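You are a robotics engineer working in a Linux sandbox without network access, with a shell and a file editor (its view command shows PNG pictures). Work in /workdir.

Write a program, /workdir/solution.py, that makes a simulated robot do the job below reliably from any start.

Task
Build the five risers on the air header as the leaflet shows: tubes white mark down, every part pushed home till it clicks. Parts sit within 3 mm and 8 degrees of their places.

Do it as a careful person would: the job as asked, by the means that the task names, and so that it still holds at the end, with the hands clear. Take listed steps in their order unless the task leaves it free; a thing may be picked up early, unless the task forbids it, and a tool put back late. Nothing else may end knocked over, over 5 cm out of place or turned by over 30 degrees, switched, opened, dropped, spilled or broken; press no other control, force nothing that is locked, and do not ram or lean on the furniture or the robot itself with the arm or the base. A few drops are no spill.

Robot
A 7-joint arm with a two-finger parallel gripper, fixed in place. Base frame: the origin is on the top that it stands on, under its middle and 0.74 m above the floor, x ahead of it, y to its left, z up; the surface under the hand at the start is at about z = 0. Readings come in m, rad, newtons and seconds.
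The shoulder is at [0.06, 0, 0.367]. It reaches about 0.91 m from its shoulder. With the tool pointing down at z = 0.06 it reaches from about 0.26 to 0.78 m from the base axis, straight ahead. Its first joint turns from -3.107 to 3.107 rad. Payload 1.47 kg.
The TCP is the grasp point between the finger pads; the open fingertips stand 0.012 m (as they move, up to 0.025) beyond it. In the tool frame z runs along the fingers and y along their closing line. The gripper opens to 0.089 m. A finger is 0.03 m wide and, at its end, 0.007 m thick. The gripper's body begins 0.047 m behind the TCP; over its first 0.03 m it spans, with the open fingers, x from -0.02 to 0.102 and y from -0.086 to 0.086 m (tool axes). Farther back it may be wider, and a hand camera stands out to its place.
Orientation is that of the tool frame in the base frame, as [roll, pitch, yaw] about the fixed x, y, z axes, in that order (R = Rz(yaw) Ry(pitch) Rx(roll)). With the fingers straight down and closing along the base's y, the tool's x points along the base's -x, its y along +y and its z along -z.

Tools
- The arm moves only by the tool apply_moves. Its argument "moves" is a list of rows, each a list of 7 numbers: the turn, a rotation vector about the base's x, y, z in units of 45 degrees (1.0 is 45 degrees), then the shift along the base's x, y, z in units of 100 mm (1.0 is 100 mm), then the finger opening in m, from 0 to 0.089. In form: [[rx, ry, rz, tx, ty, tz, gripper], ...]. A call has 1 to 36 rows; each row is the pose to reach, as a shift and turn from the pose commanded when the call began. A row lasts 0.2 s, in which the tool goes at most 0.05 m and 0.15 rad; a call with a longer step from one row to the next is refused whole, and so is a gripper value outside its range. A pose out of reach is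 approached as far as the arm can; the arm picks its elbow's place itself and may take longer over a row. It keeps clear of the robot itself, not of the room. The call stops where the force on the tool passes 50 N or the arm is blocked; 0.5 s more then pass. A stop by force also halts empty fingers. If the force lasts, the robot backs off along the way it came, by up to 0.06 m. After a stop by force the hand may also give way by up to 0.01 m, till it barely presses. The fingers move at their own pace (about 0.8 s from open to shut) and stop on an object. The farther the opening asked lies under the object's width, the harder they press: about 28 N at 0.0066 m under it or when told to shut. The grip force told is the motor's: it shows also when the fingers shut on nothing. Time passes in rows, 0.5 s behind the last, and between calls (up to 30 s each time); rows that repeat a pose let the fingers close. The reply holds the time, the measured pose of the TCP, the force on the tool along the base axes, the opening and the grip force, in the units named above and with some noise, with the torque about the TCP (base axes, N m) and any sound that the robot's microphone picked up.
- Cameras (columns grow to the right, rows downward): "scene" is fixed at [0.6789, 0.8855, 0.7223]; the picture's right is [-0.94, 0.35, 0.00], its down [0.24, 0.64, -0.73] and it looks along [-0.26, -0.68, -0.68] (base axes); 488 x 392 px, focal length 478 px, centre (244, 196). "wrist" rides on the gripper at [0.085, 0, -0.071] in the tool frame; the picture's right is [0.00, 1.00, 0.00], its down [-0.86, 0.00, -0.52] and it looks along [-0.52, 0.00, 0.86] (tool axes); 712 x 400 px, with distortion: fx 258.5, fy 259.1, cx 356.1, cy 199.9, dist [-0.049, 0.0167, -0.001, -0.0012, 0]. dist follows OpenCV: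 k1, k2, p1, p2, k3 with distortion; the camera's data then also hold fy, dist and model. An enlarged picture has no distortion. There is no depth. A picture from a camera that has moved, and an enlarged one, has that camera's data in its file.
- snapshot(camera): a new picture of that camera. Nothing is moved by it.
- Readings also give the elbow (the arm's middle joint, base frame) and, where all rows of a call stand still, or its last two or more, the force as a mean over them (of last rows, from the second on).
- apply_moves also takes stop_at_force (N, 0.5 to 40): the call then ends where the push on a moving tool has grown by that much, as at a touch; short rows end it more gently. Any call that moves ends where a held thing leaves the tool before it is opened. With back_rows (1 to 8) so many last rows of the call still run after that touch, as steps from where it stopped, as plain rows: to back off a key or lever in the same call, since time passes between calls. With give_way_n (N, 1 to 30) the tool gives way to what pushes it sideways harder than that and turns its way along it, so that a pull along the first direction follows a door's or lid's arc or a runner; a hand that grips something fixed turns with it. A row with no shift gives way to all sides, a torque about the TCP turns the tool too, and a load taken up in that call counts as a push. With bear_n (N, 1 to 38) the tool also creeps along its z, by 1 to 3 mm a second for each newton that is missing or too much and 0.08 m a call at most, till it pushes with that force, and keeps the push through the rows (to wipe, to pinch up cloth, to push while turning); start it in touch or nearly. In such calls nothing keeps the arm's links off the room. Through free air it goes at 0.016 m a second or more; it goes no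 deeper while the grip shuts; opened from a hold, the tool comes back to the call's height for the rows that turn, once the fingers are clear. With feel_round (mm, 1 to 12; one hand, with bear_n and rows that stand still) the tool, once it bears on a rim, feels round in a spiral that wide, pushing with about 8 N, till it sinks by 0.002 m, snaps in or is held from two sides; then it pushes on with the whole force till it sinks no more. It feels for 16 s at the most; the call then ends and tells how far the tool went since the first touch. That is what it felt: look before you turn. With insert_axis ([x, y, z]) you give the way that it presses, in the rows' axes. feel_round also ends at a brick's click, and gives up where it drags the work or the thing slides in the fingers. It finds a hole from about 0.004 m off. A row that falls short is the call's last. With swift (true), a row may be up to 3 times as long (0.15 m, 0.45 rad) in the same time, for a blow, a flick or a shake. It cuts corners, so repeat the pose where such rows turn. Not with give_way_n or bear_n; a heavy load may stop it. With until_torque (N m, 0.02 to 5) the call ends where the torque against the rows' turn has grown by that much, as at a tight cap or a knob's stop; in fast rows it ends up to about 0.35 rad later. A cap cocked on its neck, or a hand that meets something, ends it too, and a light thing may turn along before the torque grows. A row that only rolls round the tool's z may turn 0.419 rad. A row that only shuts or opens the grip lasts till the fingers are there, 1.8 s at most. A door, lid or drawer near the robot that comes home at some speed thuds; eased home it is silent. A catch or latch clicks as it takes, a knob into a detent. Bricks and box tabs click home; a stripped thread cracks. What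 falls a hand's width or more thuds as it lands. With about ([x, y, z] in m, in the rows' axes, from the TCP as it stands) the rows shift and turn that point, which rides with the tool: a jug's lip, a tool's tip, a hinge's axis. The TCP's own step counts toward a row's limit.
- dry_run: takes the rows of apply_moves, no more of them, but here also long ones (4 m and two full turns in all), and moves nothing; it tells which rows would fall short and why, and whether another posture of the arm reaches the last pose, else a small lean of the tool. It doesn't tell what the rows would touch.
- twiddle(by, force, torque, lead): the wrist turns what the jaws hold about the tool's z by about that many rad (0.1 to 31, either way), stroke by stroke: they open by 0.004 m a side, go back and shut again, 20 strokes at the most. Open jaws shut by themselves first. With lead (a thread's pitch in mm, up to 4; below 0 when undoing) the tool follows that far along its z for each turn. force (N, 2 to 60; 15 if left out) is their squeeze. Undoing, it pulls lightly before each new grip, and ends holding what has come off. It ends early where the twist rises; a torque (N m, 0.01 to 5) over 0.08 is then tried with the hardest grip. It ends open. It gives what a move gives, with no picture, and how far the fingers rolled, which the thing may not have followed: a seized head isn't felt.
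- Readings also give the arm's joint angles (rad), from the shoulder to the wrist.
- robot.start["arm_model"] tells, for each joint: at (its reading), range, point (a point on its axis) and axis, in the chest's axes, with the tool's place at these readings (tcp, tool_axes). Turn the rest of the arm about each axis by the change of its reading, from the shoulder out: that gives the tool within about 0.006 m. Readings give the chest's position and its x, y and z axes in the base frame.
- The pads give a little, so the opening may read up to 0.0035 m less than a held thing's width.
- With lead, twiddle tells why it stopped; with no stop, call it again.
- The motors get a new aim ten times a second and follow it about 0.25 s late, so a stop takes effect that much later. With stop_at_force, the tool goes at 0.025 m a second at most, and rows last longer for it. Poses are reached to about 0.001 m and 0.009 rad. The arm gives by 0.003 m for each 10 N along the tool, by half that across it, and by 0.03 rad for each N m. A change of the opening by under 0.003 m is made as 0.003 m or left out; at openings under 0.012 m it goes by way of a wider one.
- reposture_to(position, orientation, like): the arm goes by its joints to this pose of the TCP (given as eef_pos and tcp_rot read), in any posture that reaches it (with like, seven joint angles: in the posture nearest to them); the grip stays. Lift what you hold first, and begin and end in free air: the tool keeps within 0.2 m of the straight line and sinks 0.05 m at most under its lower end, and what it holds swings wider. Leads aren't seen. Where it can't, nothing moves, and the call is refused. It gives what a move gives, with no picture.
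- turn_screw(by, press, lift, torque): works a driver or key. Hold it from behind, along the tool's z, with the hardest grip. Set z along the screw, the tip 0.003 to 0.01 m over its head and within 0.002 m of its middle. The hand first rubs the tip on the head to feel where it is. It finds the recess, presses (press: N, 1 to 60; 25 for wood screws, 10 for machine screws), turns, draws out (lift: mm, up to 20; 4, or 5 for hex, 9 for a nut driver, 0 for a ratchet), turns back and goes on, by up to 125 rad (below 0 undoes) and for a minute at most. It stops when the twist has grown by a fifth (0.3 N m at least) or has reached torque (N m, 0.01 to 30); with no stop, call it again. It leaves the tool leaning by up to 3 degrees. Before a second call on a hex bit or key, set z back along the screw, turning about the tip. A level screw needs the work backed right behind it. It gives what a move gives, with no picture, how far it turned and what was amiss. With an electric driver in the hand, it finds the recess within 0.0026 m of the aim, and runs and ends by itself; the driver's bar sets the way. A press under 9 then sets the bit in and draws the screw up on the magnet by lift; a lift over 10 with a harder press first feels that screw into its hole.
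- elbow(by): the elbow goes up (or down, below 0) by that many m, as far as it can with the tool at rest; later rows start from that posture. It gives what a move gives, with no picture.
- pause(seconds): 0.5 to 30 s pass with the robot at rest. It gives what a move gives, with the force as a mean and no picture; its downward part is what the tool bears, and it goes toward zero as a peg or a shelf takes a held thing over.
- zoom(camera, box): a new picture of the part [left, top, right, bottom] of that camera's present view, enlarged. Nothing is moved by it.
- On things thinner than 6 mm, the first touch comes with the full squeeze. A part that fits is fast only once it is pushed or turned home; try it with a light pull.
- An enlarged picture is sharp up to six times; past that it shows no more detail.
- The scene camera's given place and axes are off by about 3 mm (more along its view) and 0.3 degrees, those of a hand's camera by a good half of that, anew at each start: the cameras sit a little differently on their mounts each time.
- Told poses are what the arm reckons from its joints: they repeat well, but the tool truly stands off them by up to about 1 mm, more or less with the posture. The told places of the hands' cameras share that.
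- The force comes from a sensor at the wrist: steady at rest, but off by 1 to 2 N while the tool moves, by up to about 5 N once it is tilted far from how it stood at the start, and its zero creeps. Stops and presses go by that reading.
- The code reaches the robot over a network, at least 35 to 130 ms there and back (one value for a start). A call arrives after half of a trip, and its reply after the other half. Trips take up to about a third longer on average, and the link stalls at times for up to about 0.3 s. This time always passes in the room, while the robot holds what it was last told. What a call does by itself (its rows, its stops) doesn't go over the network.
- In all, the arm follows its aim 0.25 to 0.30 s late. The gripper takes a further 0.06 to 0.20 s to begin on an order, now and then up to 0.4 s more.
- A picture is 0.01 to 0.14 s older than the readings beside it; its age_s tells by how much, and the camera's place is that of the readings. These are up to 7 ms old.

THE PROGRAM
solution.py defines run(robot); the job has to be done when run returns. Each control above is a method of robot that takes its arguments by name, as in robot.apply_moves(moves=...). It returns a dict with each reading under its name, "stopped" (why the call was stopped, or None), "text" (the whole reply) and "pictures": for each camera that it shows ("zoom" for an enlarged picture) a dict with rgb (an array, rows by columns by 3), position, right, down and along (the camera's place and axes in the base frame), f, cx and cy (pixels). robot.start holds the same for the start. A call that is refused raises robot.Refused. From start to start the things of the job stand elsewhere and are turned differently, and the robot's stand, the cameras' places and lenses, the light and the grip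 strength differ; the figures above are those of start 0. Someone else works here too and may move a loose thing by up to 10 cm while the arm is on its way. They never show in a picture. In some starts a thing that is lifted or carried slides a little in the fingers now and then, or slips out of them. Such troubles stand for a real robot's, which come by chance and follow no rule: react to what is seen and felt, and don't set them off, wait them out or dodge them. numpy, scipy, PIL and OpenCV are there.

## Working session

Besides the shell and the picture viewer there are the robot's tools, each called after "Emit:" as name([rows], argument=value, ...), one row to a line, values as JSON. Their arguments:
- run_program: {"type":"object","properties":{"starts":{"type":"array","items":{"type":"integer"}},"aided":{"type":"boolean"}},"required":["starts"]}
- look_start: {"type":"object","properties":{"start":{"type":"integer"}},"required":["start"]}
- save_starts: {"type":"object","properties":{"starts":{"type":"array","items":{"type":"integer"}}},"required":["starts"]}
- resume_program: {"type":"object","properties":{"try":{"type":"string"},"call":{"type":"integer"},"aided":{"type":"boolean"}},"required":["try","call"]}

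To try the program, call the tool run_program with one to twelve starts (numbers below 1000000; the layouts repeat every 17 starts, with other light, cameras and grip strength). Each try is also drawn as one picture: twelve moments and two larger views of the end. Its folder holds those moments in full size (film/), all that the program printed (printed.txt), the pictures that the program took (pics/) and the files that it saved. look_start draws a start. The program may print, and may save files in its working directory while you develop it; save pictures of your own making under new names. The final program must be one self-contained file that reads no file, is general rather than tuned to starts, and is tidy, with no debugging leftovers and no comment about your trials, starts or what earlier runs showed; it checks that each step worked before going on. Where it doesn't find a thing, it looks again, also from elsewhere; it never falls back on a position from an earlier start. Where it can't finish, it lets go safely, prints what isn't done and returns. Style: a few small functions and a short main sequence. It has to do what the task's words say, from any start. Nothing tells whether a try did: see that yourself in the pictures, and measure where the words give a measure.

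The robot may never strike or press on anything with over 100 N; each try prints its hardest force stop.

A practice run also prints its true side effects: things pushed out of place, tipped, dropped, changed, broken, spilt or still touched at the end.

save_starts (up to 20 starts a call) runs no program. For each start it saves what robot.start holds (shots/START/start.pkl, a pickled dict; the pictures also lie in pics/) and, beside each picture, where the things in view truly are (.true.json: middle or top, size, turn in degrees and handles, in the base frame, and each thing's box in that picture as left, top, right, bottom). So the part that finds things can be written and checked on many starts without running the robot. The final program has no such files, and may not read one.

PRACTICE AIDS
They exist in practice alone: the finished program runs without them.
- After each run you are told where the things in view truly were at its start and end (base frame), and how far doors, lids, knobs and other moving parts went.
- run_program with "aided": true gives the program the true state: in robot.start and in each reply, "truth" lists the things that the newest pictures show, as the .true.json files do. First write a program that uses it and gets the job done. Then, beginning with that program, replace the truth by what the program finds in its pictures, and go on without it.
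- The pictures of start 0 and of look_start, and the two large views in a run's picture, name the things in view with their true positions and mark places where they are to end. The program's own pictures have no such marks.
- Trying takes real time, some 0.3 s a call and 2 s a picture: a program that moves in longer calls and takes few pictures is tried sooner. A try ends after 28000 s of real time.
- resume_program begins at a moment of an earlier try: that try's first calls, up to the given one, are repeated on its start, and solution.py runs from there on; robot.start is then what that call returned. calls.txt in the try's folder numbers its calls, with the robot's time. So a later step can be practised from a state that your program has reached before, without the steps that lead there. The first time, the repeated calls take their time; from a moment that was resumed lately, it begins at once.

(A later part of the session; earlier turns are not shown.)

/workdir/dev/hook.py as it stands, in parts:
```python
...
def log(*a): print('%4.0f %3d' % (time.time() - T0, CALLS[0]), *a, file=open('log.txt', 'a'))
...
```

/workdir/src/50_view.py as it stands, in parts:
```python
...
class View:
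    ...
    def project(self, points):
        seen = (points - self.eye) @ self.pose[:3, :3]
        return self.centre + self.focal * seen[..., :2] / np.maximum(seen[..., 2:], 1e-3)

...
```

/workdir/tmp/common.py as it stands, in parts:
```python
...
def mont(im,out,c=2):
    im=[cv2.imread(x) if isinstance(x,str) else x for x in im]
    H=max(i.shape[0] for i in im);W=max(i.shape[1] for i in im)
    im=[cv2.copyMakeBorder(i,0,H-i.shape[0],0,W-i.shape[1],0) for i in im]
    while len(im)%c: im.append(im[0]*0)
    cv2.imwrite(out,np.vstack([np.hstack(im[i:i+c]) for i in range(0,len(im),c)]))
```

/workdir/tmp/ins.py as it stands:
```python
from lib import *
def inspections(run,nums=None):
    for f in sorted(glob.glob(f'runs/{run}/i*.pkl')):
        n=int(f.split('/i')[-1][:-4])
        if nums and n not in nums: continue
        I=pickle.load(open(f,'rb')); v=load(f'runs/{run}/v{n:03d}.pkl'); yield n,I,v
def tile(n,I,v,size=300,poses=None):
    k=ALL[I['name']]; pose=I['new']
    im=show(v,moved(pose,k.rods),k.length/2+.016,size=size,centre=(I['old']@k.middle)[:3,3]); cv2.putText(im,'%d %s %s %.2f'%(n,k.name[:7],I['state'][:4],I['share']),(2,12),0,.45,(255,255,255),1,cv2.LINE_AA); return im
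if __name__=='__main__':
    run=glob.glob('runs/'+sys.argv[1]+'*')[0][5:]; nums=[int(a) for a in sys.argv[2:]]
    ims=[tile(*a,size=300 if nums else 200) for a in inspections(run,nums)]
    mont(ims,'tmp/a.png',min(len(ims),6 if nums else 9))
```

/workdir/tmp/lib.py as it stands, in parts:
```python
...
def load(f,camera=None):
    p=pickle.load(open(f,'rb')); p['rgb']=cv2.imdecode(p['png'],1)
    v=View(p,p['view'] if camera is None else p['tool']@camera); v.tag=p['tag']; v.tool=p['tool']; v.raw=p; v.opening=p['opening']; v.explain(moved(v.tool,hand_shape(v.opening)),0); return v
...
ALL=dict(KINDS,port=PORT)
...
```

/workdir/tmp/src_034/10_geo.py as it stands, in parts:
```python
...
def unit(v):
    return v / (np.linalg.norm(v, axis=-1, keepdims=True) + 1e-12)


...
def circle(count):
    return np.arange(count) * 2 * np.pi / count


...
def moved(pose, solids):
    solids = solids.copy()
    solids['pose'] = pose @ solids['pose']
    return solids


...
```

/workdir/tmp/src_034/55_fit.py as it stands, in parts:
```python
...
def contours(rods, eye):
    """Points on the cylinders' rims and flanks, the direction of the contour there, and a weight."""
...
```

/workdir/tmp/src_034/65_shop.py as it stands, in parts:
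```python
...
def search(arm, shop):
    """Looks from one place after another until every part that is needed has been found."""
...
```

```bash
cd /workdir && sed -n 205,232p runs/035_start26/log.txt | cut -c1-260; echo ...; grep -n "dust plug" runs/035_start26/log.txt | cut -c1-200 | head -60
```

```text
 526 383     bear_down t=548 [493.1 227.2 148.8] F [1.62, 1.4, 23.36] T [0.05, -0.07, 0.0] o 0.0 ['heard: snap']
 528 384     bear_down t=550 [495.2 227.3 150. ] F [0.0, 0.0, 0.1] T [0.0, -0.01, 0.0] o 0.0 
 528 384   pressed from z 150.1 peak 23 click
 528 385 == P5 short tube
 530 387   TRACE FAILED at [ 0.787 -0.049 -0.429  2.644 -0.038  0.541 -1.709] goal [ 0.939 -0.052 -0.583  2.642 -0.056  0.544 -1.693] 2 None
 534 390     press t=561 [396.1 127.9 113.8] F [-0.2, -0.2, -0.1] T [0.02, -0.03, 0.0] o 0.0 ["stopped in row 27: the force on the tool changed by as much as was asked; the commanded pose now lies on the row's line, as far along as the tool got"]
 535 391     bear_down t=563 [393.9 126.1 113.9] F [0.94, 0.47, 6.68] T [0.04, -0.03, 0.0] o 0.0 
 537 392     bear_down t=564 [394.2 126.5 113.6] F [0.85, 0.46, 12.12] T [0.13, -0.1, 0.0] o 0.0 
 538 393     bear_down t=565 [394.2 125.8 113.3] F [2.32, 2.14, 17.69] T [0.18, -0.13, -0.01] o 0.0 
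 540 394     bear_down t=567 [394.6 126.9 112.4] F [4.95, 3.36, 21.26] T [0.15, -0.17, -0.01] o 0.0 ['heard: snap']
 541 395     bear_down t=568 [395.8 127.7 114.3] F [0.5, -0.1, 0.1] T [0.03, 0.05, 0.02] o 0.0 
 541 395   pressed from z 113.8 peak 21 click
 541 396 == P5 white valve
 542 396   go for white valve at [441.9 -46.   10. ] b60 sk0 t30 r0 cost 4.2 jaws [20.8 30.8]
 551 406   look v076 resting white valve [-3.7 -4.2  0. ][-0.  -0.  -2.9] share 0.08
 551 406 SETBACK in add_part the white valve is not where it was thought to be
 551 406 search ['white valve']
 558 413   found white valve [398 -78  10] t90
 558 413 == P5 white valve
 559 413   go for white valve at [397.7 -77.6  10.3] b45 sk0 t45 r0 cost 3.6 jaws [20.8 30.8]
 563 417   look v081 resting white valve [-0.3 -0.9 -0.4][-9.3 -3.5  0. ] share 0.61
 565 418     take_hold t=596 [422.6 -69.4  31.9] F [0.8, 0.2, 0.8] T [0.05, 0.04, 0.04] o 0.0304 
 566 419     take_hold t=597 [422.7 -69.4  31.9] F [0.8, 0.09, 0.77] T [0.06, 0.04, 0.04] o 0.0208 
 566 419   held, opening 0.0208
 567 420     add_part t=599 [436.4 -64.9  54.1] F [0.7, 0.0, 0.8] T [0.08, 0.03, 0.02] o 0.0 ['stopped in row 6: the held thing left the tool; the commanded pose is now the measured one']
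 567 420 SETBACK in add_part the part slipped out of the fingers
 567 420 search ['white valve']
 574 428   found white valve [403 -75  10] t90
...
5:  99  76   found gauge [476  59  22] t0; red valve [ 351 -110   10] t90; white valve [442 -46  10] t90; silencer [472 156  10] t95; red valve [375 280  10] t90; coupler [175  76  10] t90; coupler [5
503:1167 869 == P4 dust plug
504:1167 869   go for dust plug at [271.   50.4  19.4] b45 sk0 t45 r-0 cost 3.5 jaws [17.4 27.4]
505:1173 877   look v138 resting dust plug [1.6 1.2 0.1][-0.2  0.1 -0. ] share 0.59
509:1186 887   look v139 held dust plug [-0.5  0.1 -0.3][-0.  -0.1  0. ] share 0.31
516:1212 894   look v141 held dust plug [ 0.1  0.1 -0.1][-0.1 -0.   0.1] share 0.39
523:1237 901   look v143 held dust plug [-0.  -0.  -0.1][-0.  -0.1  0. ] share 0.35
533:1277 917   look v145 resting dust plug [1.1 1.4 0. ][-0.2  0.   0. ] share 0.65
534:1277 917 SETBACK in add_part the dust plug does not go in
535:1277 917 == P4 dust plug
536:1278 917   go for dust plug at [274.2  53.1  20.2] b45 sk0 t45 r0 cost 3.5 jaws [17.4 27.4]
537:1282 923   look v146 resting dust plug [ 1.9 -4.7  0. ][-0.   0.2 -0. ] share 0.65
542:1292 932   look v147 held dust plug [-0.5  0.2 -0.1][ 0.  0. -0.] share 0.43
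549:1319 939   look v149 held dust plug [-0.2  0.   0.2][-0. -0.  0.] share 0.45
556:1344 946   look v151 held dust plug [-0.  0. -0.][-0.  0.  0.] share 0.43
566:1377 960   look v153 resting dust plug [ 1.1 -0.2 -0. ][-0.   0.2 -0. ] share 0.67
567:1377 960 SETBACK in add_part the dust plug does not go in
568:1377 960 == P4 dust plug
569:1378 960   go for dust plug at [275.6  47.8  20.7] b45 sk0 t45 r-0 cost 2.8 jaws [17.4 27.4]
571:1386 971   look v154 resting dust plug [-2.9  4.  -0.2][-0.1 -0.1  0. ] share 0.63
576:1399 982   look v155 held dust plug [-0.2  0.1  0.1][ 0.  0. -0.] share 0.40
583:1426 989   look v157 held dust plug [-0.1  0.1  0.1][-0.  -0.1  0. ] share 0.42
590:1455 996   look v159 held dust plug [-0.1  0.  -0. ][-0.  -0.1  0. ] share 0.46
600:1498 1013   look v161 resting dust plug [ 0.8  1.7 -0.1][-0.1  0.   0. ] share 0.70
601:1498 1013 SETBACK in add_part the dust plug does not go in
602:1498 1013 == P4 dust plug
603:1498 1013   go for dust plug at [273.4  53.1  21. ] b45 sk0 t46 r0 cost 3.1 jaws [17.4 27.4]
604:1501 1017   look v162 resting dust plug [ 0.3  0.3 -0. ][-0.1 -0.   0. ] share 0.67
608:1512 1025   look v163 held dust plug [-0.3  0.1 -0.1][-0.  -0.1  0. ] share 0.37
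615:1538 1032   look v165 held dust plug [-0.2  0.   0. ][-0.  -0.1  0. ] share 0.36
622:1562 1039   look v167 held dust plug [-0.1  0.  -0. ][-0.  -0.1  0. ] share 0.36
632:1594 1053   look v169 resting dust plug [ 0.6 -0.6 -0.1][ 0.   0.  -0.1] share 0.68
633:1594 1053 SETBACK in add_part the dust plug does not go in
634:1594 1053 == P4 dust plug
635:1595 1053   go for dust plug at [274.1  53.2  21.1] b45 sk0 t46 r0 cost 3.2 jaws [17.4 27.4]
636:1597 1057   look v170 resting dust plug [-0.7  0.1 -0.1][ 0.  -0.   0.1] share 0.69
642:1601 1060 search ['dust plug']
643:1611 1073   found dust plug [279  29  19] t90
644:1611 1073 == P2 dust plug
645:1611 1073   go for dust plug at [279.   29.   18.6] b45 sk0 t45 r0 cost 5.0 jaws [17.4 27.4]
646:1615 1078   look v175 resting dust plug [-1.2 -0.6 -0. ][0.  0.  0.5] share 0.59
650:1626 1085   look v176 held dust plug [ 0.2 -0.   0.9][-0.  -0.7  0. ] share 0.28
657:1634 1091   look v178 seated dust plug [-0.4  0.6 -2.2][-0. -0. -0.] share 0.39
665:1650 1103 == P4 dust plug
666:1650 1103   go for dust plug at [170.8 217.1   9.4] b15 sk0 t15 r-0 cost 3.0 jaws [17.4 27.4]
667:1655 1110   look v179 resting dust plug [ 1.9 -0.7  0. ][-0.1 -0.  -0. ] share 0.61
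671:1666 1117   look v180 held dust plug [ 0.3 -0.  -0.4][-0.1 -1.   0. ] share 0.38
678:1674 1123   look v182 seated dust plug [ 0.3 -0.2 -0.4][0. 0. 0.] share 0.11
679:1674 1123 SETBACK in add_part the dust plug is not where it was thought to be
680:1674 1123 search ['dust plug']
681:1679 1131   sight v184 berth seated dust plug [445.  177.4 235.9] share 0.38
682:1679 1131 == P4 dust plug
```

```bash
cd /workdir && python tmp/sum.py 035_start17
```

```text
##### runs/035_start17
 334 223 == P5 white valve
 350 238     add_part t=344 [301.9 190.2  98.7] F [-0.4, 0.1, 0.1] T [-0.02, -0.07, -0.04] o 0.0 ['stopped in row 14: the held thing left the tool; the commanded pose is now the measured one']
 350 238 SETBACK in add_part the part slipped out of the fingers
 350 238 search ['white valve']
 361 247   found white valve [348 153  10] t90
 361 247 == P5 white valve
 362 247   move aside ['white valve']
 399 261   look v068 resting white valve [ 0.1 10.7 -1. ][ 0.  -0.1  0. ] share 0.41
 399 261 == P5 white valve
 409 272   look v069 resting white valve [-0.   0.6 -0.3][-35.   -0.    0.4] share 0.51
 429 281   look v070 held white valve [-0.4 -0.3  1.2][19.5 -1.1  4.7] share 0.38
 440 287   look v072 seated white valve [ 0.  -0.6 -1.8][-0.2 -0.1 20.1] share 0.39
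 479 313   pressed from z 146.4 peak 41 NO CLICK
 480 314 SETBACK in add_part the white valve does not click this way round
 480 314 == P5 white valve
 504 333   look v076 held white valve [-1.1  0.1  1.4][45.  -0.7  0.4] share 0.46
 513 339   look v078 seated white valve [-0.2 -0.2 -0.1][ -0.2  -0.1 -38.8] share 0.41
 632 408 == P3 end cap
 666 431   look v086 held end cap [-0.6  0.   0.7][-0. -0.  0.] share 0.27
 693 449 == P4 red valve
 716 467   look v090 held red valve [-0.2  0.  -0. ][-0.1 -0.4  0.1] share 0.27
 760 498 == P2 red valve
 768 506     stand_off t=797 [252.6 271.6 105. ] F [-0.4, 0.4, 0.1] T [-0.07, -0.08, -0.03] o 0.0308 ["stopped: the arm was blocked (arm near the robot's body); the commanded pose is now the measured one"]
 768 506 SETBACK in add_part the arm was blocked (arm near the robot's body); the commanded pose is now the measured one
 768 506 == P2 red valve
 792 524   look v097 fast long tube [0. 0. 0.][0. 0. 0.] share 0.25
1041 711 == P5 silencer
1041 711   move aside ['silencer']
1078 729 == P5 silencer
1106 750   look v124 held silencer [1.4 0.1 1.3][-0.  -0.2  0.1] share 0.20
1283 876 == P2 dust plug
1328 911 END [0, 0, 0, 0, 0] sim 1464
felt 4 tracefail 4 peaks 14 41
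```

```bash
cd /workdir && sed -n 182,200p runs/035_start26/log.txt | cut -c1-260 | head -3; grep -n "" runs/035_start26/log.txt | awk -F: '$1>=55 && $1<=105' | cut -c1-250 | grep -v "take_hold t\|let_go t\|bear_down t"; echo ....; sed -n 503,534p runs/035_start26/log.txt | cut -c1-330
```

```text
 468 341     bear_down t=481 [591.9 326.  148.4] F [0.56, -0.04, 10.96] T [0.0, -0.06, 0.0] o 0.0 
 469 342     bear_down t=483 [591.9 325.9 147.3] F [1.06, 0.57, 18.96] T [0.02, -0.06, 0.01] o 0.0 ['heard: snap']
 471 343     bear_down t=484 [592.6 326.1 148. ] F [-0.1, -0.1, -0.5] T [0.02, -0.01, 0.0] o 0.0 
55: 213 146 == P5 short tube
56: 214 148   TRACE FAILED at [ 0.801 -0.045 -0.44   2.637 -0.045  0.548 -0.389] goal [ 1.001 -0.054 -0.646  2.641 -0.063  0.545 -0.378] 2 None
57: 215 149   TRACE FAILED at [ 0.801 -0.045 -0.44   2.637 -0.045  0.548 -0.389] goal [ 1.001 -0.054 -0.646  2.641 -0.063  0.545 -0.378] 2 None
58: 216 150   TRACE FAILED at [ 0.801 -0.045 -0.44   2.637 -0.045  0.548 -0.389] goal [ 1.001 -0.054 -0.646  2.641 -0.063  0.545 -0.378] 2 None
59: 216 151   TRACE FAILED at [ 0.801 -0.045 -0.44   2.637 -0.045  0.548 -0.389] goal [ 1.001 -0.054 -0.646  2.641 -0.063  0.545 -0.378] 2 None
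60: 216 151 SETBACK in add_part the arm would not take the way planned
61: 216 151 == P5 short tube
62: 217 153   TRACE FAILED at [ 0.801 -0.045 -0.44   2.637 -0.045  0.548 -0.389] goal [ 1.001 -0.054 -0.646  2.641 -0.063  0.545 -0.378] 2 None
63: 218 154   TRACE FAILED at [ 0.801 -0.045 -0.44   2.637 -0.045  0.548 -0.389] goal [ 1.001 -0.054 -0.646  2.641 -0.063  0.545 -0.378] 2 None
64: 219 155   TRACE FAILED at [ 0.801 -0.045 -0.44   2.637 -0.045  0.548 -0.389] goal [ 1.001 -0.054 -0.646  2.641 -0.063  0.545 -0.378] 2 None
65: 219 156   TRACE FAILED at [ 0.801 -0.045 -0.44   2.637 -0.045  0.548 -0.389] goal [ 1.001 -0.054 -0.646  2.641 -0.063  0.545 -0.378] 2 None
66: 219 156 SETBACK in add_part the arm would not take the way planned
67: 219 156 == P5 short tube
68: 220 158   TRACE FAILED at [ 0.801 -0.045 -0.44   2.637 -0.045  0.548 -0.389] goal [ 1.001 -0.054 -0.646  2.641 -0.063  0.545 -0.378] 2 None
69: 221 159   TRACE FAILED at [ 0.801 -0.045 -0.44   2.637 -0.045  0.548 -0.389] goal [ 1.001 -0.054 -0.646  2.641 -0.063  0.545 -0.378] 2 None
70: 222 160   TRACE FAILED at [ 0.801 -0.045 -0.44   2.637 -0.045  0.548 -0.389] goal [ 1.001 -0.054 -0.646  2.641 -0.063  0.545 -0.378] 2 None
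71: 222 161   TRACE FAILED at [ 0.801 -0.045 -0.44   2.637 -0.045  0.548 -0.389] goal [ 1.001 -0.054 -0.646  2.641 -0.063  0.545 -0.378] 2 None
72: 222 161 SETBACK in add_part the arm would not take the way planned
73: 222 161 == P5 short tube
74: 224 163   TRACE FAILED at [ 0.801 -0.045 -0.44   2.637 -0.045  0.548 -0.389] goal [ 1.001 -0.054 -0.646  2.641 -0.063  0.545 -0.378] 2 None
75: 224 164   TRACE FAILED at [ 0.801 -0.045 -0.44   2.637 -0.045  0.548 -0.389] goal [ 1.001 -0.054 -0.646  2.641 -0.063  0.545 -0.378] 2 None
76: 225 165   TRACE FAILED at [ 0.801 -0.045 -0.44   2.637 -0.045  0.548 -0.389] goal [ 1.001 -0.054 -0.646  2.641 -0.063  0.545 -0.378] 2 None
77: 226 166   TRACE FAILED at [ 0.801 -0.045 -0.44   2.637 -0.045  0.548 -0.389] goal [ 1.001 -0.054 -0.646  2.641 -0.063  0.545 -0.378] 2 None
78: 226 166 SETBACK in add_part the arm would not take the way planned
79: 226 166 == P1 short tube
80: 226 166   go for short tube at [629.2 405.2  30.9] b45 sk0 t45 r0 cost 2.1 jaws [12.7 22.7]
81: 232 173   look v052 racked short tube [2.8 1.  0.6][0. 0. 0.] share 0.70
85: 236 176   held, opening 0.0124
86: 241 180   look v053 held short tube [-0.3 -0.1 -0.4][ 0.2  0.6 -0.2] share 0.74
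87: 242 181   look v054 fast port [0.5 0.9 0.1][ 0. -0.  0.] share 0.72
88: 244 182     insert t=218 [586.9 325.6 119. ] F [-2.1, -1.5, 0.3] T [0.16, -0.25, 0.09] o 0.0124 
89: 246 183     insert t=221 [587.  325.  100.9] F [-1.5, -1.4, 0.4] T [0.15, -0.22, 0.1] o 0.0124 
90: 246 183   in direct [ 0.5 -0.2  0.3] F [-1.5, -1.4, 0.4]
93: 249 186   look v055 seated short tube [0.4 0.4 1.1][ 0.  0. -0.] share 0.53
94: 258 194     press t=240 [594.  326.5 114.9] F [-0.2, -0.3, 0.8] T [0.05, -0.01, 0.0] o 0.0 ["stopped in row 27: the force on the tool changed by as much as was asked; the commanded pose now lies on the row's line, as far along as the tool got"]
99: 265 198   pressed from z 114.9 peak 25 click
100: 266 199 == P4 long tube
101: 266 199   go for long tube at [693.  341.8  43.9] b15 sk0 t15 r0 cost 2.2 jaws [12.7 22.7]
102: 271 204   look v056 racked long tube [4.3 1.  0.4][0.1 0.  0. ] share 0.77
....
1167 869 == P4 dust plug
1167 869   go for dust plug at [271.   50.4  19.4] b45 sk0 t45 r-0 cost 3.5 jaws [17.4 27.4]
1173 877   look v138 resting dust plug [1.6 1.2 0.1][-0.2  0.1 -0. ] share 0.59
1175 878     take_hold t=1305 [275.2  57.9  49.9] F [0.5, -0.7, 0.8] T [0.19, 0.0, -0.09] o 0.0268 
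1176 879     take_hold t=1306 [274.8  58.1  49.9] F [0.44, -0.63, 0.72] T [0.17, 0.0, -0.07] o 0.018 
1176 879   held, opening 0.018
1186 887   look v139 held dust plug [-0.5  0.1 -0.3][-0.  -0.1  0. ] share 0.31
1187 888   look v140 fast coupler [-0.  -0.6 -0. ][-0.  0.  0.] share 0.52
1189 889     insert t=1320 [451.7 175.5 278. ] F [0.4, 0.4, 1.3] T [-0.04, -0.06, 0.13] o 0.0175 
1190 890     insert t=1321 [451.3 174.8 274.2] F [0.3, 0.2, 1.5] T [-0.01, -0.01, 0.1] o 0.0175 ["stopped in row 5: the force on the tool changed by as much as was asked; the commanded pose now lies on the row's line, as far along as the tool got"]
1208 891     insert t=1338 [452.  175.6 274.2] F [-0.28, -0.01, 9.03] T [-0.06, 0.02, 0.12] o 0.0175 ['the tool went since the first touch: [0.0001, 0.0004, 0.0]']
1210 892     insert t=1340 [450.9 176.1 300.9] F [0.4, 0.2, 1.1] T [-0.01, -0.03, 0.1] o 0.0175 
1211 893     insert t=1342 [451.6 174.9 317.7] F [0.2, 0.5, 1.0] T [-0.04, -0.05, 0.12] o 0.0175 
1212 894   look v141 held dust plug [ 0.1  0.1 -0.1][-0.1 -0.   0.1] share 0.39
1212 895   look v142 fast coupler [-0.  -0.5  0. ][-0.  0.  0.] share 0.52
1214 896     insert t=1344 [452.1 174.9 277.5] F [0.5, 0.2, 1.2] T [-0.02, -0.04, 0.12] o 0.0175 
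1215 897     insert t=1346 [451.8 175.4 273.9] F [0.4, 0.4, 1.3] T [-0.02, -0.01, 0.13] o 0.0175 ["stopped in row 5: the force on the tool changed by as much as was asked; the commanded pose now lies on the row's line, as far along as the tool got"]
1233 898     insert t=1363 [452.9 176.5 274. ] F [-0.19, 0.3, 9.12] T [0.01, 0.13, 0.11] o 0.0175 ['the tool went since the first touch: [0.0003, 0.0005, 0.0]']
1235 899     insert t=1365 [451.7 176.4 300.3] F [0.4, 0.4, 1.0] T [-0.04, -0.04, 0.12] o 0.0175 
1236 900     insert t=1366 [452.3 175.3 317.2] F [0.2, 0.7, 1.0] T [-0.06, -0.05, 0.14] o 0.0175 
1237 901   look v143 held dust plug [-0.  -0.  -0.1][-0.  -0.1  0. ] share 0.35
1238 902   look v144 fast coupler [ 0.3 -0.8 -0. ][-0.  0.  0.] share 0.55
1240 903     insert t=1369 [451.6 174.9 278.3] F [0.4, 0.4, 1.2] T [-0.04, -0.05, 0.13] o 0.0175 
1241 904     insert t=1370 [451.7 175.2 274.1] F [0.2, 0.5, 1.7] T [-0.04, -0.04, 0.14] o 0.0175 ["stopped in row 5: the force on the tool changed by as much as was asked; the commanded pose now lies on the row's line, as far along as the tool got"]
1259 905     insert t=1388 [452.  175.5 274. ] F [-0.2, 0.37, 9.16] T [-0.02, 0.05, 0.13] o 0.0175 ['the tool went since the first touch: [-0.0003, 0.0004, -0.0001]']
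1261 906     insert t=1390 [451.5 175.1 300.5] F [0.4, 0.4, 1.2] T [-0.04, -0.05, 0.12] o 0.0175 
1262 907     insert t=1391 [452.1 175.3 317.7] F [0.4, 0.3, 1.2] T [-0.02, -0.05, 0.11] o 0.0175 
1274 914     lay_down t=1404 [274.9  58.1  50. ] F [0.5, -0.4, 0.7] T [0.14, 0.01, -0.06] o 0.0175 
1274 915     let_go t=1405 [274.9  58.1  49.9] F [0.43, -0.53, 0.71] T [0.18, -0.01, -0.06] o 0.0276 
1276 916     let_go t=1408 [286.6  98.5  92.3] F [0.2, -1.3, 0.6] T [0.22, -0.03, -0.08] o 0.0276 
1277 917   look v145 resting dust plug [1.1 1.4 0. ][-0.2  0.   0. ] share 0.65
1277 917 SETBACK in add_part the dust plug does not go in
```

```bash
cd /workdir && export OMP_NUM_THREADS=1 OPENBLAS_NUM_THREADS=1 && python tmp/ins.py 035_start26 138 139 140 141 145 146 147 154 155 175 176 178 179 180 181 182; sed -n 44,54p runs/035_start26/log.txt | cut -c1-250
```

```text
 203 136     insert t=166 [402.5 131.5 115.5] F [0.9, 0.2, 0.5] T [0.03, 0.1, 0.0] o 0.0127 
 205 137     insert t=168 [401.7 131.5  96.1] F [0.7, -0.2, 0.1] T [0.04, 0.15, -0.02] o 0.0127 
 205 137   in direct [-0.4  0.2 -0.9] F [0.7, -0.2, 0.1]
 206 138     let_go t=170 [401.8 131.5  96.7] F [0.88, -0.07, 0.43] T [0.03, 0.11, 0.0] o 0.0223 
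 207 139     let_go t=173 [430.1 147.4 146.6] F [1.0, 0.4, 0.3] T [0.0, 0.14, 0.01] o 0.0223 
 209 140   look v051 seated short tube [-0.2 -0.8  0. ][-0.   0.1 -0. ] share 0.60
 211 143   TRACE FAILED at [ 0.801 -0.047 -0.44   2.639 -0.047  0.546 -0.389] goal [ 1.001 -0.054 -0.646  2.641 -0.063  0.545 -0.378] 2 None
 212 144   TRACE FAILED at [ 0.801 -0.045 -0.44   2.637 -0.045  0.548 -0.389] goal [ 1.001 -0.054 -0.646  2.641 -0.063  0.545 -0.378] 2 None
 213 145   TRACE FAILED at [ 0.801 -0.045 -0.44   2.639 -0.045  0.548 -0.389] goal [ 1.001 -0.054 -0.646  2.641 -0.063  0.545 -0.378] 2 None
 213 146   TRACE FAILED at [ 0.801 -0.045 -0.44   2.639 -0.045  0.548 -0.389] goal [ 1.001 -0.054 -0.646  2.641 -0.063  0.545 -0.378] 2 None
 213 146 SETBACK in add_part the arm would not take the way planned
```

View /workdir/tmp/a.png

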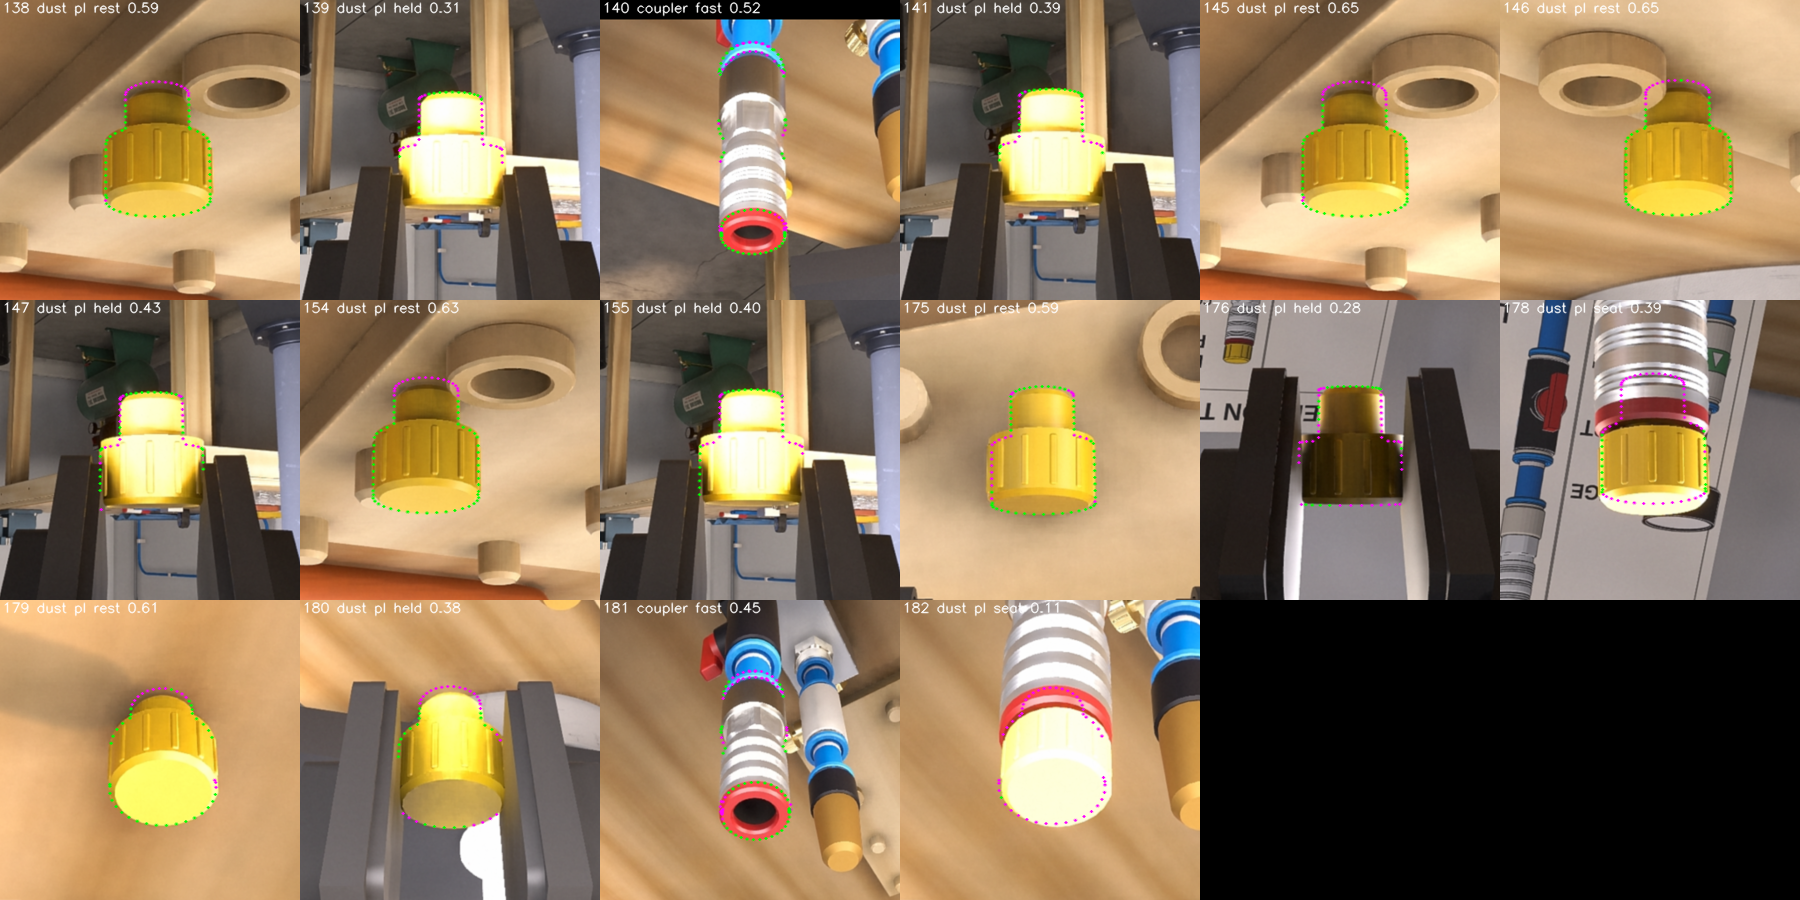

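```bash
cd /workdir && export OMP_NUM_THREADS=1 OPENBLAS_NUM_THREADS=1 && cat > tmp/t25.py <<'E'
from ins import *
ims=[]
for run,nums in (('035_start26',[138,139,155,175,176,180]),('035_start30',[135,136,137])):
    for n,I,v in inspections(run,nums):
        k=ALL[I['name']]; c=(I['new']@k.middle)[:3,3]
        z=(c-v.eye)@v.pose[:3,2]; u=v.project(c); size=500; s=size/2/(.016*v.focal/z)
        M=A([[s,0,size/2-s*u[0]],[0,s,size/2-s*u[1]]]); im=cv2.warpAffine(np.ascontiguousarray(v.raw['rgb'][:,:,::-1]),M,(size,size),flags=cv2.INTER_CUBIC)
        P,_,_=contours(moved(I['new'],k.rods),v.eye)
        for p in v.project(P)@M[:,:2].T+M[:,2]: cv2.circle(im,tuple((p*16).astype(int)),16,(255,0,255),-1,cv2.LINE_AA,4)
        phi=np.degrees(np.arccos(unit(v.eye-c)@I['new'][:3,2]))
        cv2.putText(im,'%d phi %.0f'%(n,phi),(2,16),0,.6,(255,255,255),1); ims.append(im)
mont(ims,'tmp/a.png',3)
E
python tmp/t25.py; python - <<'E'
import json,glob
f=sorted(glob.glob('/workdir/shots/*/pics/*scene.true.json'))[0]
T=json.load(open(f))
T=T if isinstance(T,list) else T.get('things',T)
for t in T:
    if 'plug' in json.dumps(t): print(t)
E
```

```text
{'name': 'yellow dust plug', 'centre': [0.602, 0.171, 0.01], 'size': [0.018, 0.018, 0.019], 'yaw': 108.0, 'tilt': 0, 'foot_top_z': [0.0, 0.019], 'box': [153, 212, 162, 223]}
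{'name': 'yellow dust plug', 'centre': [0.312, -0.177, 0.01], 'size': [0.018, 0.018, 0.019], 'yaw': 116.0, 'tilt': 0, 'foot_top_z': [0.0, 0.019], 'box': [230, 102, 237, 111]}
```

View /workdir/tmp/a.png

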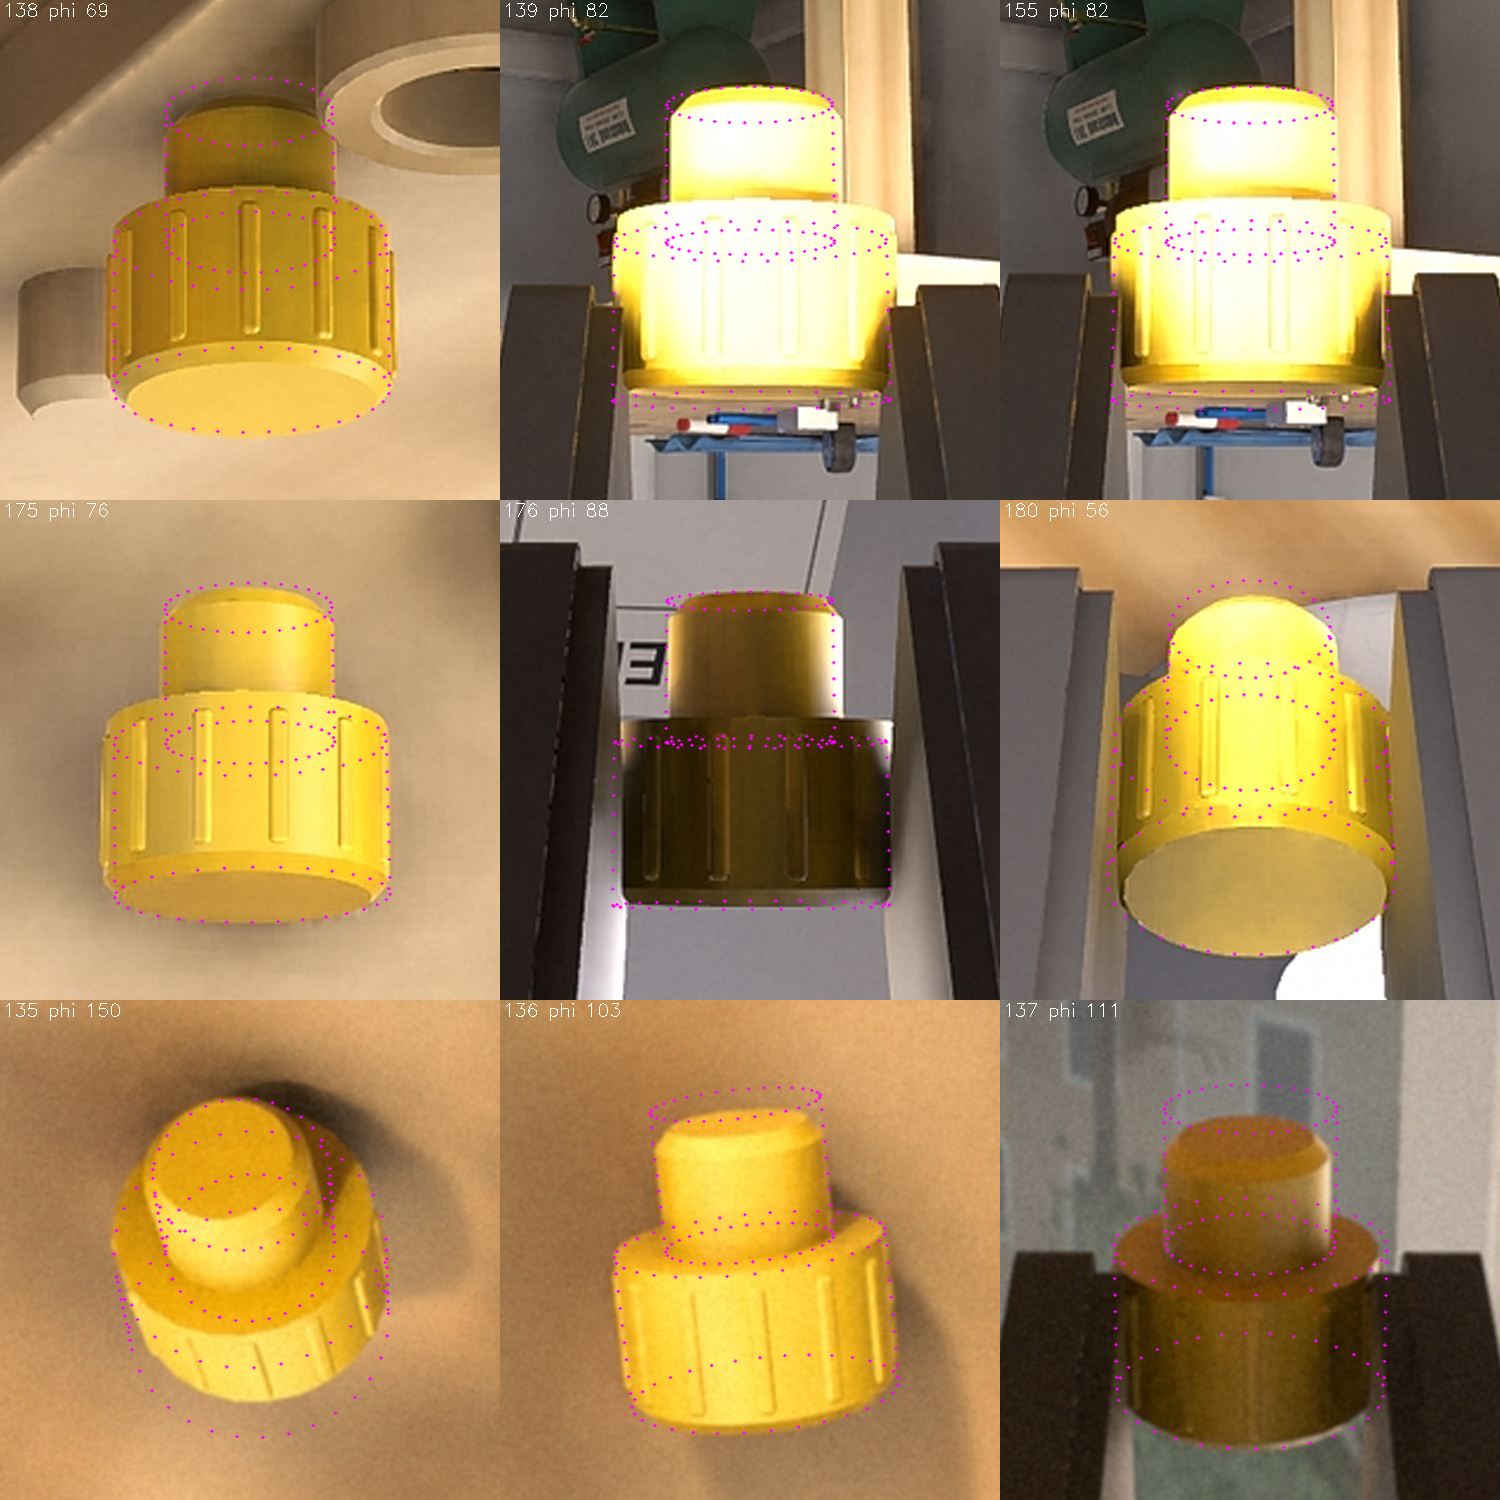

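```bash
cd /workdir && n=$(grep -n "look v135" runs/035_start30/log.txt | cut -d: -f1); sed -n "$((n-12)),$((n+62))p" runs/035_start30/log.txt | cut -c1-190
```

```text
1212 829     bear_down t=1349 [544.5 274.7 269.6] F [0.1, 0.3, 0.3] T [-0.08, 0.01, 0.0] o 0.0 
1212 829   pressed from z 269.9 peak 22 click
1213 830 == P4 dust plug
1213 830   move aside ['dust plug']
1214 830   go for dust plug at [254.4  96.6   9.5] b120 sk-0 t60 r0 cost 6.4 jaws [17.4 27.4]
1218 835   look v134 resting dust plug [ 0.1 -0.5  0. ][-0.1  0.   0. ] share 0.57
1220 836     take_hold t=1360 [262.2 108.   28.1] F [0.1, 0.5, -0.2] T [-0.06, -0.02, 0.03] o 0.0267 
1221 837     take_hold t=1361 [262.2 107.9  27.8] F [0.07, 0.5, -0.24] T [-0.06, -0.02, 0.03] o 0.018 
1221 837   held, opening 0.018
1234 844     lay_down t=1377 [407.3 344.4  31.4] F [0.0, 0.4, 0.5] T [-0.12, 0.04, 0.0] o 0.018 
1235 845     let_go t=1378 [407.3 344.4  31.5] F [0.03, 0.35, 0.46] T [-0.11, 0.03, 0.0] o 0.0267 
1237 846     let_go t=1381 [392.7 318.1  83.5] F [0.0, 0.4, 0.6] T [-0.12, 0.04, 0.0] o 0.0267 
1237 847   look v135 resting dust plug [ 0.9 -9.4 -0.3][ 0.1 -0.   2.2] share 0.41
1237 847 == P4 dust plug
1238 847   go for dust plug at [417.4 351.   17.2] b75 sk0 t15 r0 cost 5.0 jaws [17.4 27.4]
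1242 853   look v136 resting dust plug [5.3 7.4 0.2][ 0.2 -0.1  5.5] share 0.62
1243 854     take_hold t=1389 [435.9 391.6  91.2] F [0.3, 0.4, 0.5] T [-0.06, 0.01, 0.0] o 0.0267 
1245 855     take_hold t=1392 [430.  377.3  31.7] F [0.0, 0.4, 0.1] T [-0.09, -0.01, 0.01] o 0.0267 
1245 856     take_hold t=1393 [430.2 377.2  31.9] F [0.16, 0.41, 0.16] T [-0.08, 0.02, 0.0] o 0.017 
1245 856   held, opening 0.017
1259 867   look v137 held dust plug [ 0.9 -0.   1.6][ 0.  -1.1 -0. ] share 0.29
1260 868   look v138 fast coupler [ 0.5  1.4 -0.4][-0.  0.  0.] share 0.53
1262 869     insert t=1412 [445.3 193.2 269.8] F [0.2, 0.1, -0.3] T [-0.04, -0.03, 0.01] o 0.017 
1263 870     insert t=1414 [445.5 192.8 261.1] F [0.0, 0.1, 3.0] T [-0.14, -0.03, 0.01] o 0.017 
1263 870   in direct [ 0.3 -0.2  1.6] F [0.0, 0.1, 3.0]
1265 871     let_go t=1415 [444.4 193.3 260.2] F [0.27, 0.21, 0.5] T [-0.07, -0.01, -0.05] o 0.0273 
1266 872     let_go t=1418 [444.7 251.1 275.8] F [0.3, 0.2, -0.3] T [-0.05, -0.03, -0.01] o 0.0273 
1267 873   look v139 seated dust plug [0.6 0.2 1.5][-0.   0.1 -0. ] share 0.29
1274 880     press t=1431 [445.3 176.6 277.1] F [0.6, 0.0, 1.4] T [-0.03, 0.05, 0.01] o 0.0 ["stopped in row 24: the force on the tool changed by as much as was asked; the commanded pose now
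1276 881     bear_down t=1432 [444.2 175.2 276.6] F [0.59, 0.77, 6.05] T [-0.04, 0.02, 0.01] o 0.0 
1277 882     bear_down t=1434 [442.8 175.3 276.5] F [0.99, 0.84, 12.41] T [0.03, 0.03, 0.0] o 0.0 
1278 883     bear_down t=1435 [442.9 175.6 276.4] F [0.71, 1.09, 19.51] T [0.07, -0.03, -0.01] o 0.0 
1280 884     bear_down t=1437 [443.2 175.6 276.2] F [0.82, 1.35, 26.32] T [0.12, -0.02, -0.01] o 0.0 
1281 885     bear_down t=1438 [443.8 175.6 276.1] F [0.57, 1.61, 33.3] T [0.13, -0.05, -0.01] o 0.0 
1282 886     bear_down t=1439 [443.  176.3 275.9] F [0.69, 1.68, 36.79] T [0.18, -0.02, -0.01] o 0.0 
1283 887     bear_down t=1441 [443.9 176.4 276.1] F [0.64, 1.78, 40.25] T [0.22, -0.02, -0.01] o 0.0 
1285 888     bear_down t=1442 [444.2 177.3 276. ] F [0.7, 1.79, 41.61] T [0.25, -0.04, -0.01] o 0.0 
1287 889     bear_down t=1444 [444.3 176.3 276.9] F [0.6, 0.3, 0.9] T [-0.07, 0.06, 0.0] o 0.0 
1287 889   pressed from z 277.1 peak 42 NO CLICK
1288 890 SETBACK in add_part the dust plug does not click this way round
1288 890 == P4 dust plug
1289 890   go for dust plug at [445.4 176.5 237.4] b0 sk0 t0 r-0 cost 1.5 jaws [17.4 27.4]
1292 895   look v140 resting dust plug [-0.4  4.6 -0. ][-0. -0.  0.] share 0.41
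1293 896     take_hold t=1451 [446.5 182.7 324.6] F [0.3, 0.0, 0.4] T [-0.03, 0.03, 0.0] o 0.0267 
1294 897     take_hold t=1454 [447.3 182.  264. ] F [0.3, 0.2, 0.5] T [-0.05, 0.03, 0.01] o 0.0267 
1295 898     take_hold t=1456 [447.3 182.1 264.2] F [0.1, 0.3, 0.52] T [-0.08, 0.01, 0.01] o 0.0211 
1295 898   held, opening 0.0211
1300 902   look v141 held dust plug [ 0.4 -0.1 -0.4][-0.   0.1  0. ] share 0.40
1301 903   look v142 fast coupler [ 0.1  0.2 -0. ][ 0.  0. -0.] share 0.37
1303 904     insert t=1463 [446.6 177.  274.1] F [0.2, 0.1, 0.2] T [-0.04, 0.02, 0.0] o 0.0211 
1305 905     insert t=1465 [446.4 178.  265.8] F [0.2, -0.1, 0.6] T [-0.02, -0.02, 0.0] o 0.0211 ["stopped in row 6: the force on the tool changed by as much as was asked; the commanded pose
1305 905   in direct [-0.3  0.5  2. ] F [0.2, -0.1, 0.6]
1306 906     let_go t=1466 [446.3 178.  265.8] F [0.03, 0.0, 0.34] T [-0.02, -0.01, 0.0] o 0.0276 
1308 907     let_go t=1469 [446.7 177.3 325.7] F [0.0, 0.2, 0.0] T [-0.05, 0.0, 0.0] o 0.0276 
1308 908   look v143 seated dust plug [-1.1  1.2  0.4][-0. -0. -0.] share 0.41
1314 913     press t=1479 [445.3 176.7 275.5] F [0.1, 0.3, 1.3] T [-0.06, 0.0, 0.0] o 0.0 ["stopped in row 25: the force on the tool changed by as much as was asked; the commanded pose now l
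1315 914     bear_down t=1481 [444.1 175.4 275.1] F [0.53, 0.72, 7.06] T [-0.03, 0.02, 0.01] o 0.0 
1317 915     bear_down t=1482 [443.4 175.8 274.9] F [0.66, 0.83, 12.62] T [0.0, -0.04, 0.02] o 0.0 
1318 916     bear_down t=1483 [443.  176.1 274.7] F [0.71, 0.82, 20.86] T [0.09, -0.01, 0.02] o 0.0 
1320 917     bear_down t=1485 [443.5 174.6 274. ] F [0.72, 0.92, 27.35] T [0.1, -0.02, -0.04] o 0.0 
1321 918     bear_down t=1486 [442.7 174.8 273.7] F [1.43, 0.54, 31.06] T [0.13, -0.01, -0.04] o 0.0 
1322 919     bear_down t=1488 [443.9 175.2 273.8] F [1.39, 0.54, 36.98] T [0.12, 0.01, -0.03] o 0.0 
1324 920     bear_down t=1489 [443.8 175.6 273.3] F [0.96, 0.34, 39.85] T [0.07, 0.05, -0.04] o 0.0 
1325 921     bear_down t=1490 [444.2 175.6 273.3] F [0.75, 0.2, 42.49] T [0.05, 0.07, -0.04] o 0.0 
1327 922     bear_down t=1492 [444.4 175.5 275.4] F [0.0, 0.3, 0.8] T [-0.06, -0.04, 0.0] o 0.0 
1327 922   pressed from z 275.5 peak 42 NO CLICK
1328 923 SETBACK in add_part the dust plug does not click this way round
1328 923 == P4 dust plug
1328 923   go for dust plug at [443.7 177.6 236.3] b0 sk0 t0 r0 cost 1.5 jaws [17.4 27.4]
1331 927   look v144 resting dust plug [ 1.7 -0.4 -0. ][ 0.  0. -0.] share 0.47
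1333 928     take_hold t=1501 [446.4 179.  262.1] F [0.2, 0.1, 0.4] T [-0.04, 0.01, 0.0] o 0.0267 
1334 929     take_hold t=1502 [446.5 179.2 262.7] F [0.24, 0.25, 0.46] T [-0.07, 0.01, 0.01] o 0.018 
1334 929   held, opening 0.018
1339 933   look v145 held dust plug [-0.4 -0.  -0.8][-0.  -0.6 -0. ] share 0.58
1340 934   look v146 fast coupler [ 0.1  0.1 -0. ][-0.  0.  0.] share 0.34
```

```bash
cd /workdir && cat > tmp/t26.py <<'E'
import glob,re,numpy as np,collections
R=collections.defaultdict(list); H=collections.defaultdict(list)
for d in sorted(glob.glob('runs/03[2-5]_*')):
    for l in open(d+'/log.txt'):
        b=l[9:]
        if b.startswith('=='): cur=b[3:].strip()
        m=re.search(r'go for (.*?) at \[(.*?)\] b(-?\d+) sk(-?\d+) t(\d+)',b)
        if m: go=(m.group(1),int(m.group(3)),int(m.group(5)))
        m=re.search(r' in (direct|FELT) \[(.*?)\]',b)
        if m: R[go[0],abs(go[1])].append((m.group(1)=='FELT',*[float(x) for x in m.group(2).split()]))
        m=re.search(r'pressed from z ([\d.]+) peak (\d+) click',b)
        if m: H[cur].append(float(m.group(1)))
for k in sorted(R):
    a=np.array(R[k]); print(k,len(a),'felt',int(a[:,0].sum()),'max xy %.1f'%np.hypot(a[:,1],a[:,2]).max(),'z',a[:,3].min(),a[:,3].max())
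for k in sorted(H): print(k,np.round(sorted(H[k]),0).astype(int))
E
python tmp/t26.py
```

```text
('coupler', 45) 1 felt 0 max xy 0.4 z 0.6 0.6
('coupler', 60) 4 felt 0 max xy 0.7 z -0.5 -0.1
('coupler', 75) 9 felt 0 max xy 0.8 z -1.3 0.5
('coupler', 90) 1 felt 0 max xy 0.6 z -0.2 -0.2
('dust plug', 0) 13 felt 0 max xy 1.1 z -0.8 2.0
('dust plug', 15) 6 felt 0 max xy 1.0 z -0.2 1.7
('dust plug', 45) 4 felt 0 max xy 1.0 z -0.6 0.6
('dust plug', 75) 1 felt 0 max xy 0.4 z 1.6 1.6
('dust plug', 90) 1 felt 0 max xy 0.3 z 0.4 0.4
('end cap', 30) 1 felt 1 max xy 1.3 z -1.9 -1.9
('end cap', 60) 2 felt 2 max xy 1.6 z -2.4 -2.3
('end cap', 75) 3 felt 2 max xy 2.0 z -1.8 -0.5
('end cap', 90) 2 felt 0 max xy 0.6 z -0.1 0.6
('gauge', 15) 4 felt 1 max xy 2.3 z -3.7 0.7
('gauge', 30) 3 felt 0 max xy 1.0 z -0.0 0.6
('gauge', 75) 1 felt 0 max xy 1.3 z 0.5 0.5
('green valve', 60) 1 felt 1 max xy 1.1 z -1.5 -1.5
('green valve', 75) 5 felt 2 max xy 1.5 z -2.3 0.3
('green valve', 90) 2 felt 0 max xy 0.3 z 0.1 0.3
('long tube', 15) 3 felt 1 max xy 2.6 z -3.8 0.2
('long tube', 30) 19 felt 2 max xy 3.7 z -2.8 1.0
('long tube', 45) 2 felt 0 max xy 0.4 z -0.1 0.7
('red valve', 45) 3 felt 0 max xy 0.4 z -0.5 0.4
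('red valve', 60) 3 felt 1 max xy 4.4 z -0.8 0.4
('red valve', 75) 4 felt 1 max xy 2.2 z -2.3 0.9
('red valve', 90) 4 felt 0 max xy 0.4 z -0.2 0.4
('red valve', 105) 1 felt 0 max xy 0.7 z 0.7 0.7
('short tube', 15) 4 felt 2 max xy 2.1 z -1.5 0.2
('short tube', 30) 41 felt 1 max xy 1.3 z -3.4 2.9
('short tube', 45) 2 felt 1 max xy 1.7 z -2.0 0.3
('silencer', 60) 2 felt 0 max xy 0.4 z 0.0 0.6
('silencer', 75) 4 felt 0 max xy 0.6 z -0.6 0.9
('silencer', 90) 1 felt 0 max xy 0.4 z 0.3 0.3
('white valve', 45) 1 felt 0 max xy 0.3 z 0.0 0.0
('white valve', 60) 2 felt 1 max xy 2.7 z -2.7 0.3
('white valve', 75) 3 felt 0 max xy 0.5 z -0.3 0.4
('white valve', 90) 3 felt 1 max xy 3.1 z -3.5 0.4
P1 gauge [211 211 211 212 212 212 212 213]
P1 green valve [147 147 147 147 148 148 148 149]
P1 short tube [113 113 114 114 114 114 114 115 183 183 184 184 184 184 184 185]
P2 coupler [259 259 259 260 260 260 260]
P2 dust plug [270 270 271 271 271 271]
P2 long tube [139 139 140 140 140 140 140 140]
P2 red valve [179 180 180 180 180 180 180]
P2 short tube [215 215 216 216 216 216 216]
P3 end cap [149 149 149 150 150 150 150 150]
P3 long tube [139 139 140 140 140 140 140 140]
P4 coupler [259 259 259 259 259 259 260 260]
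P4 dust plug [270 270 270 270 271 271 271 272]
P4 long tube [139 139 139 140 140 140 140 140]
P4 red valve [179 179 179 180 180 180 180 180]
P4 short tube [215 215 215 216 216 216 216 216]
P5 short tube [113 113 113 114 114 114 114 183 183 184 184 184 184 184 184]
P5 silencer [218 218 219 219 219 219 219]
P5 white valve [147 147 148 148 148 148 148 148]
```

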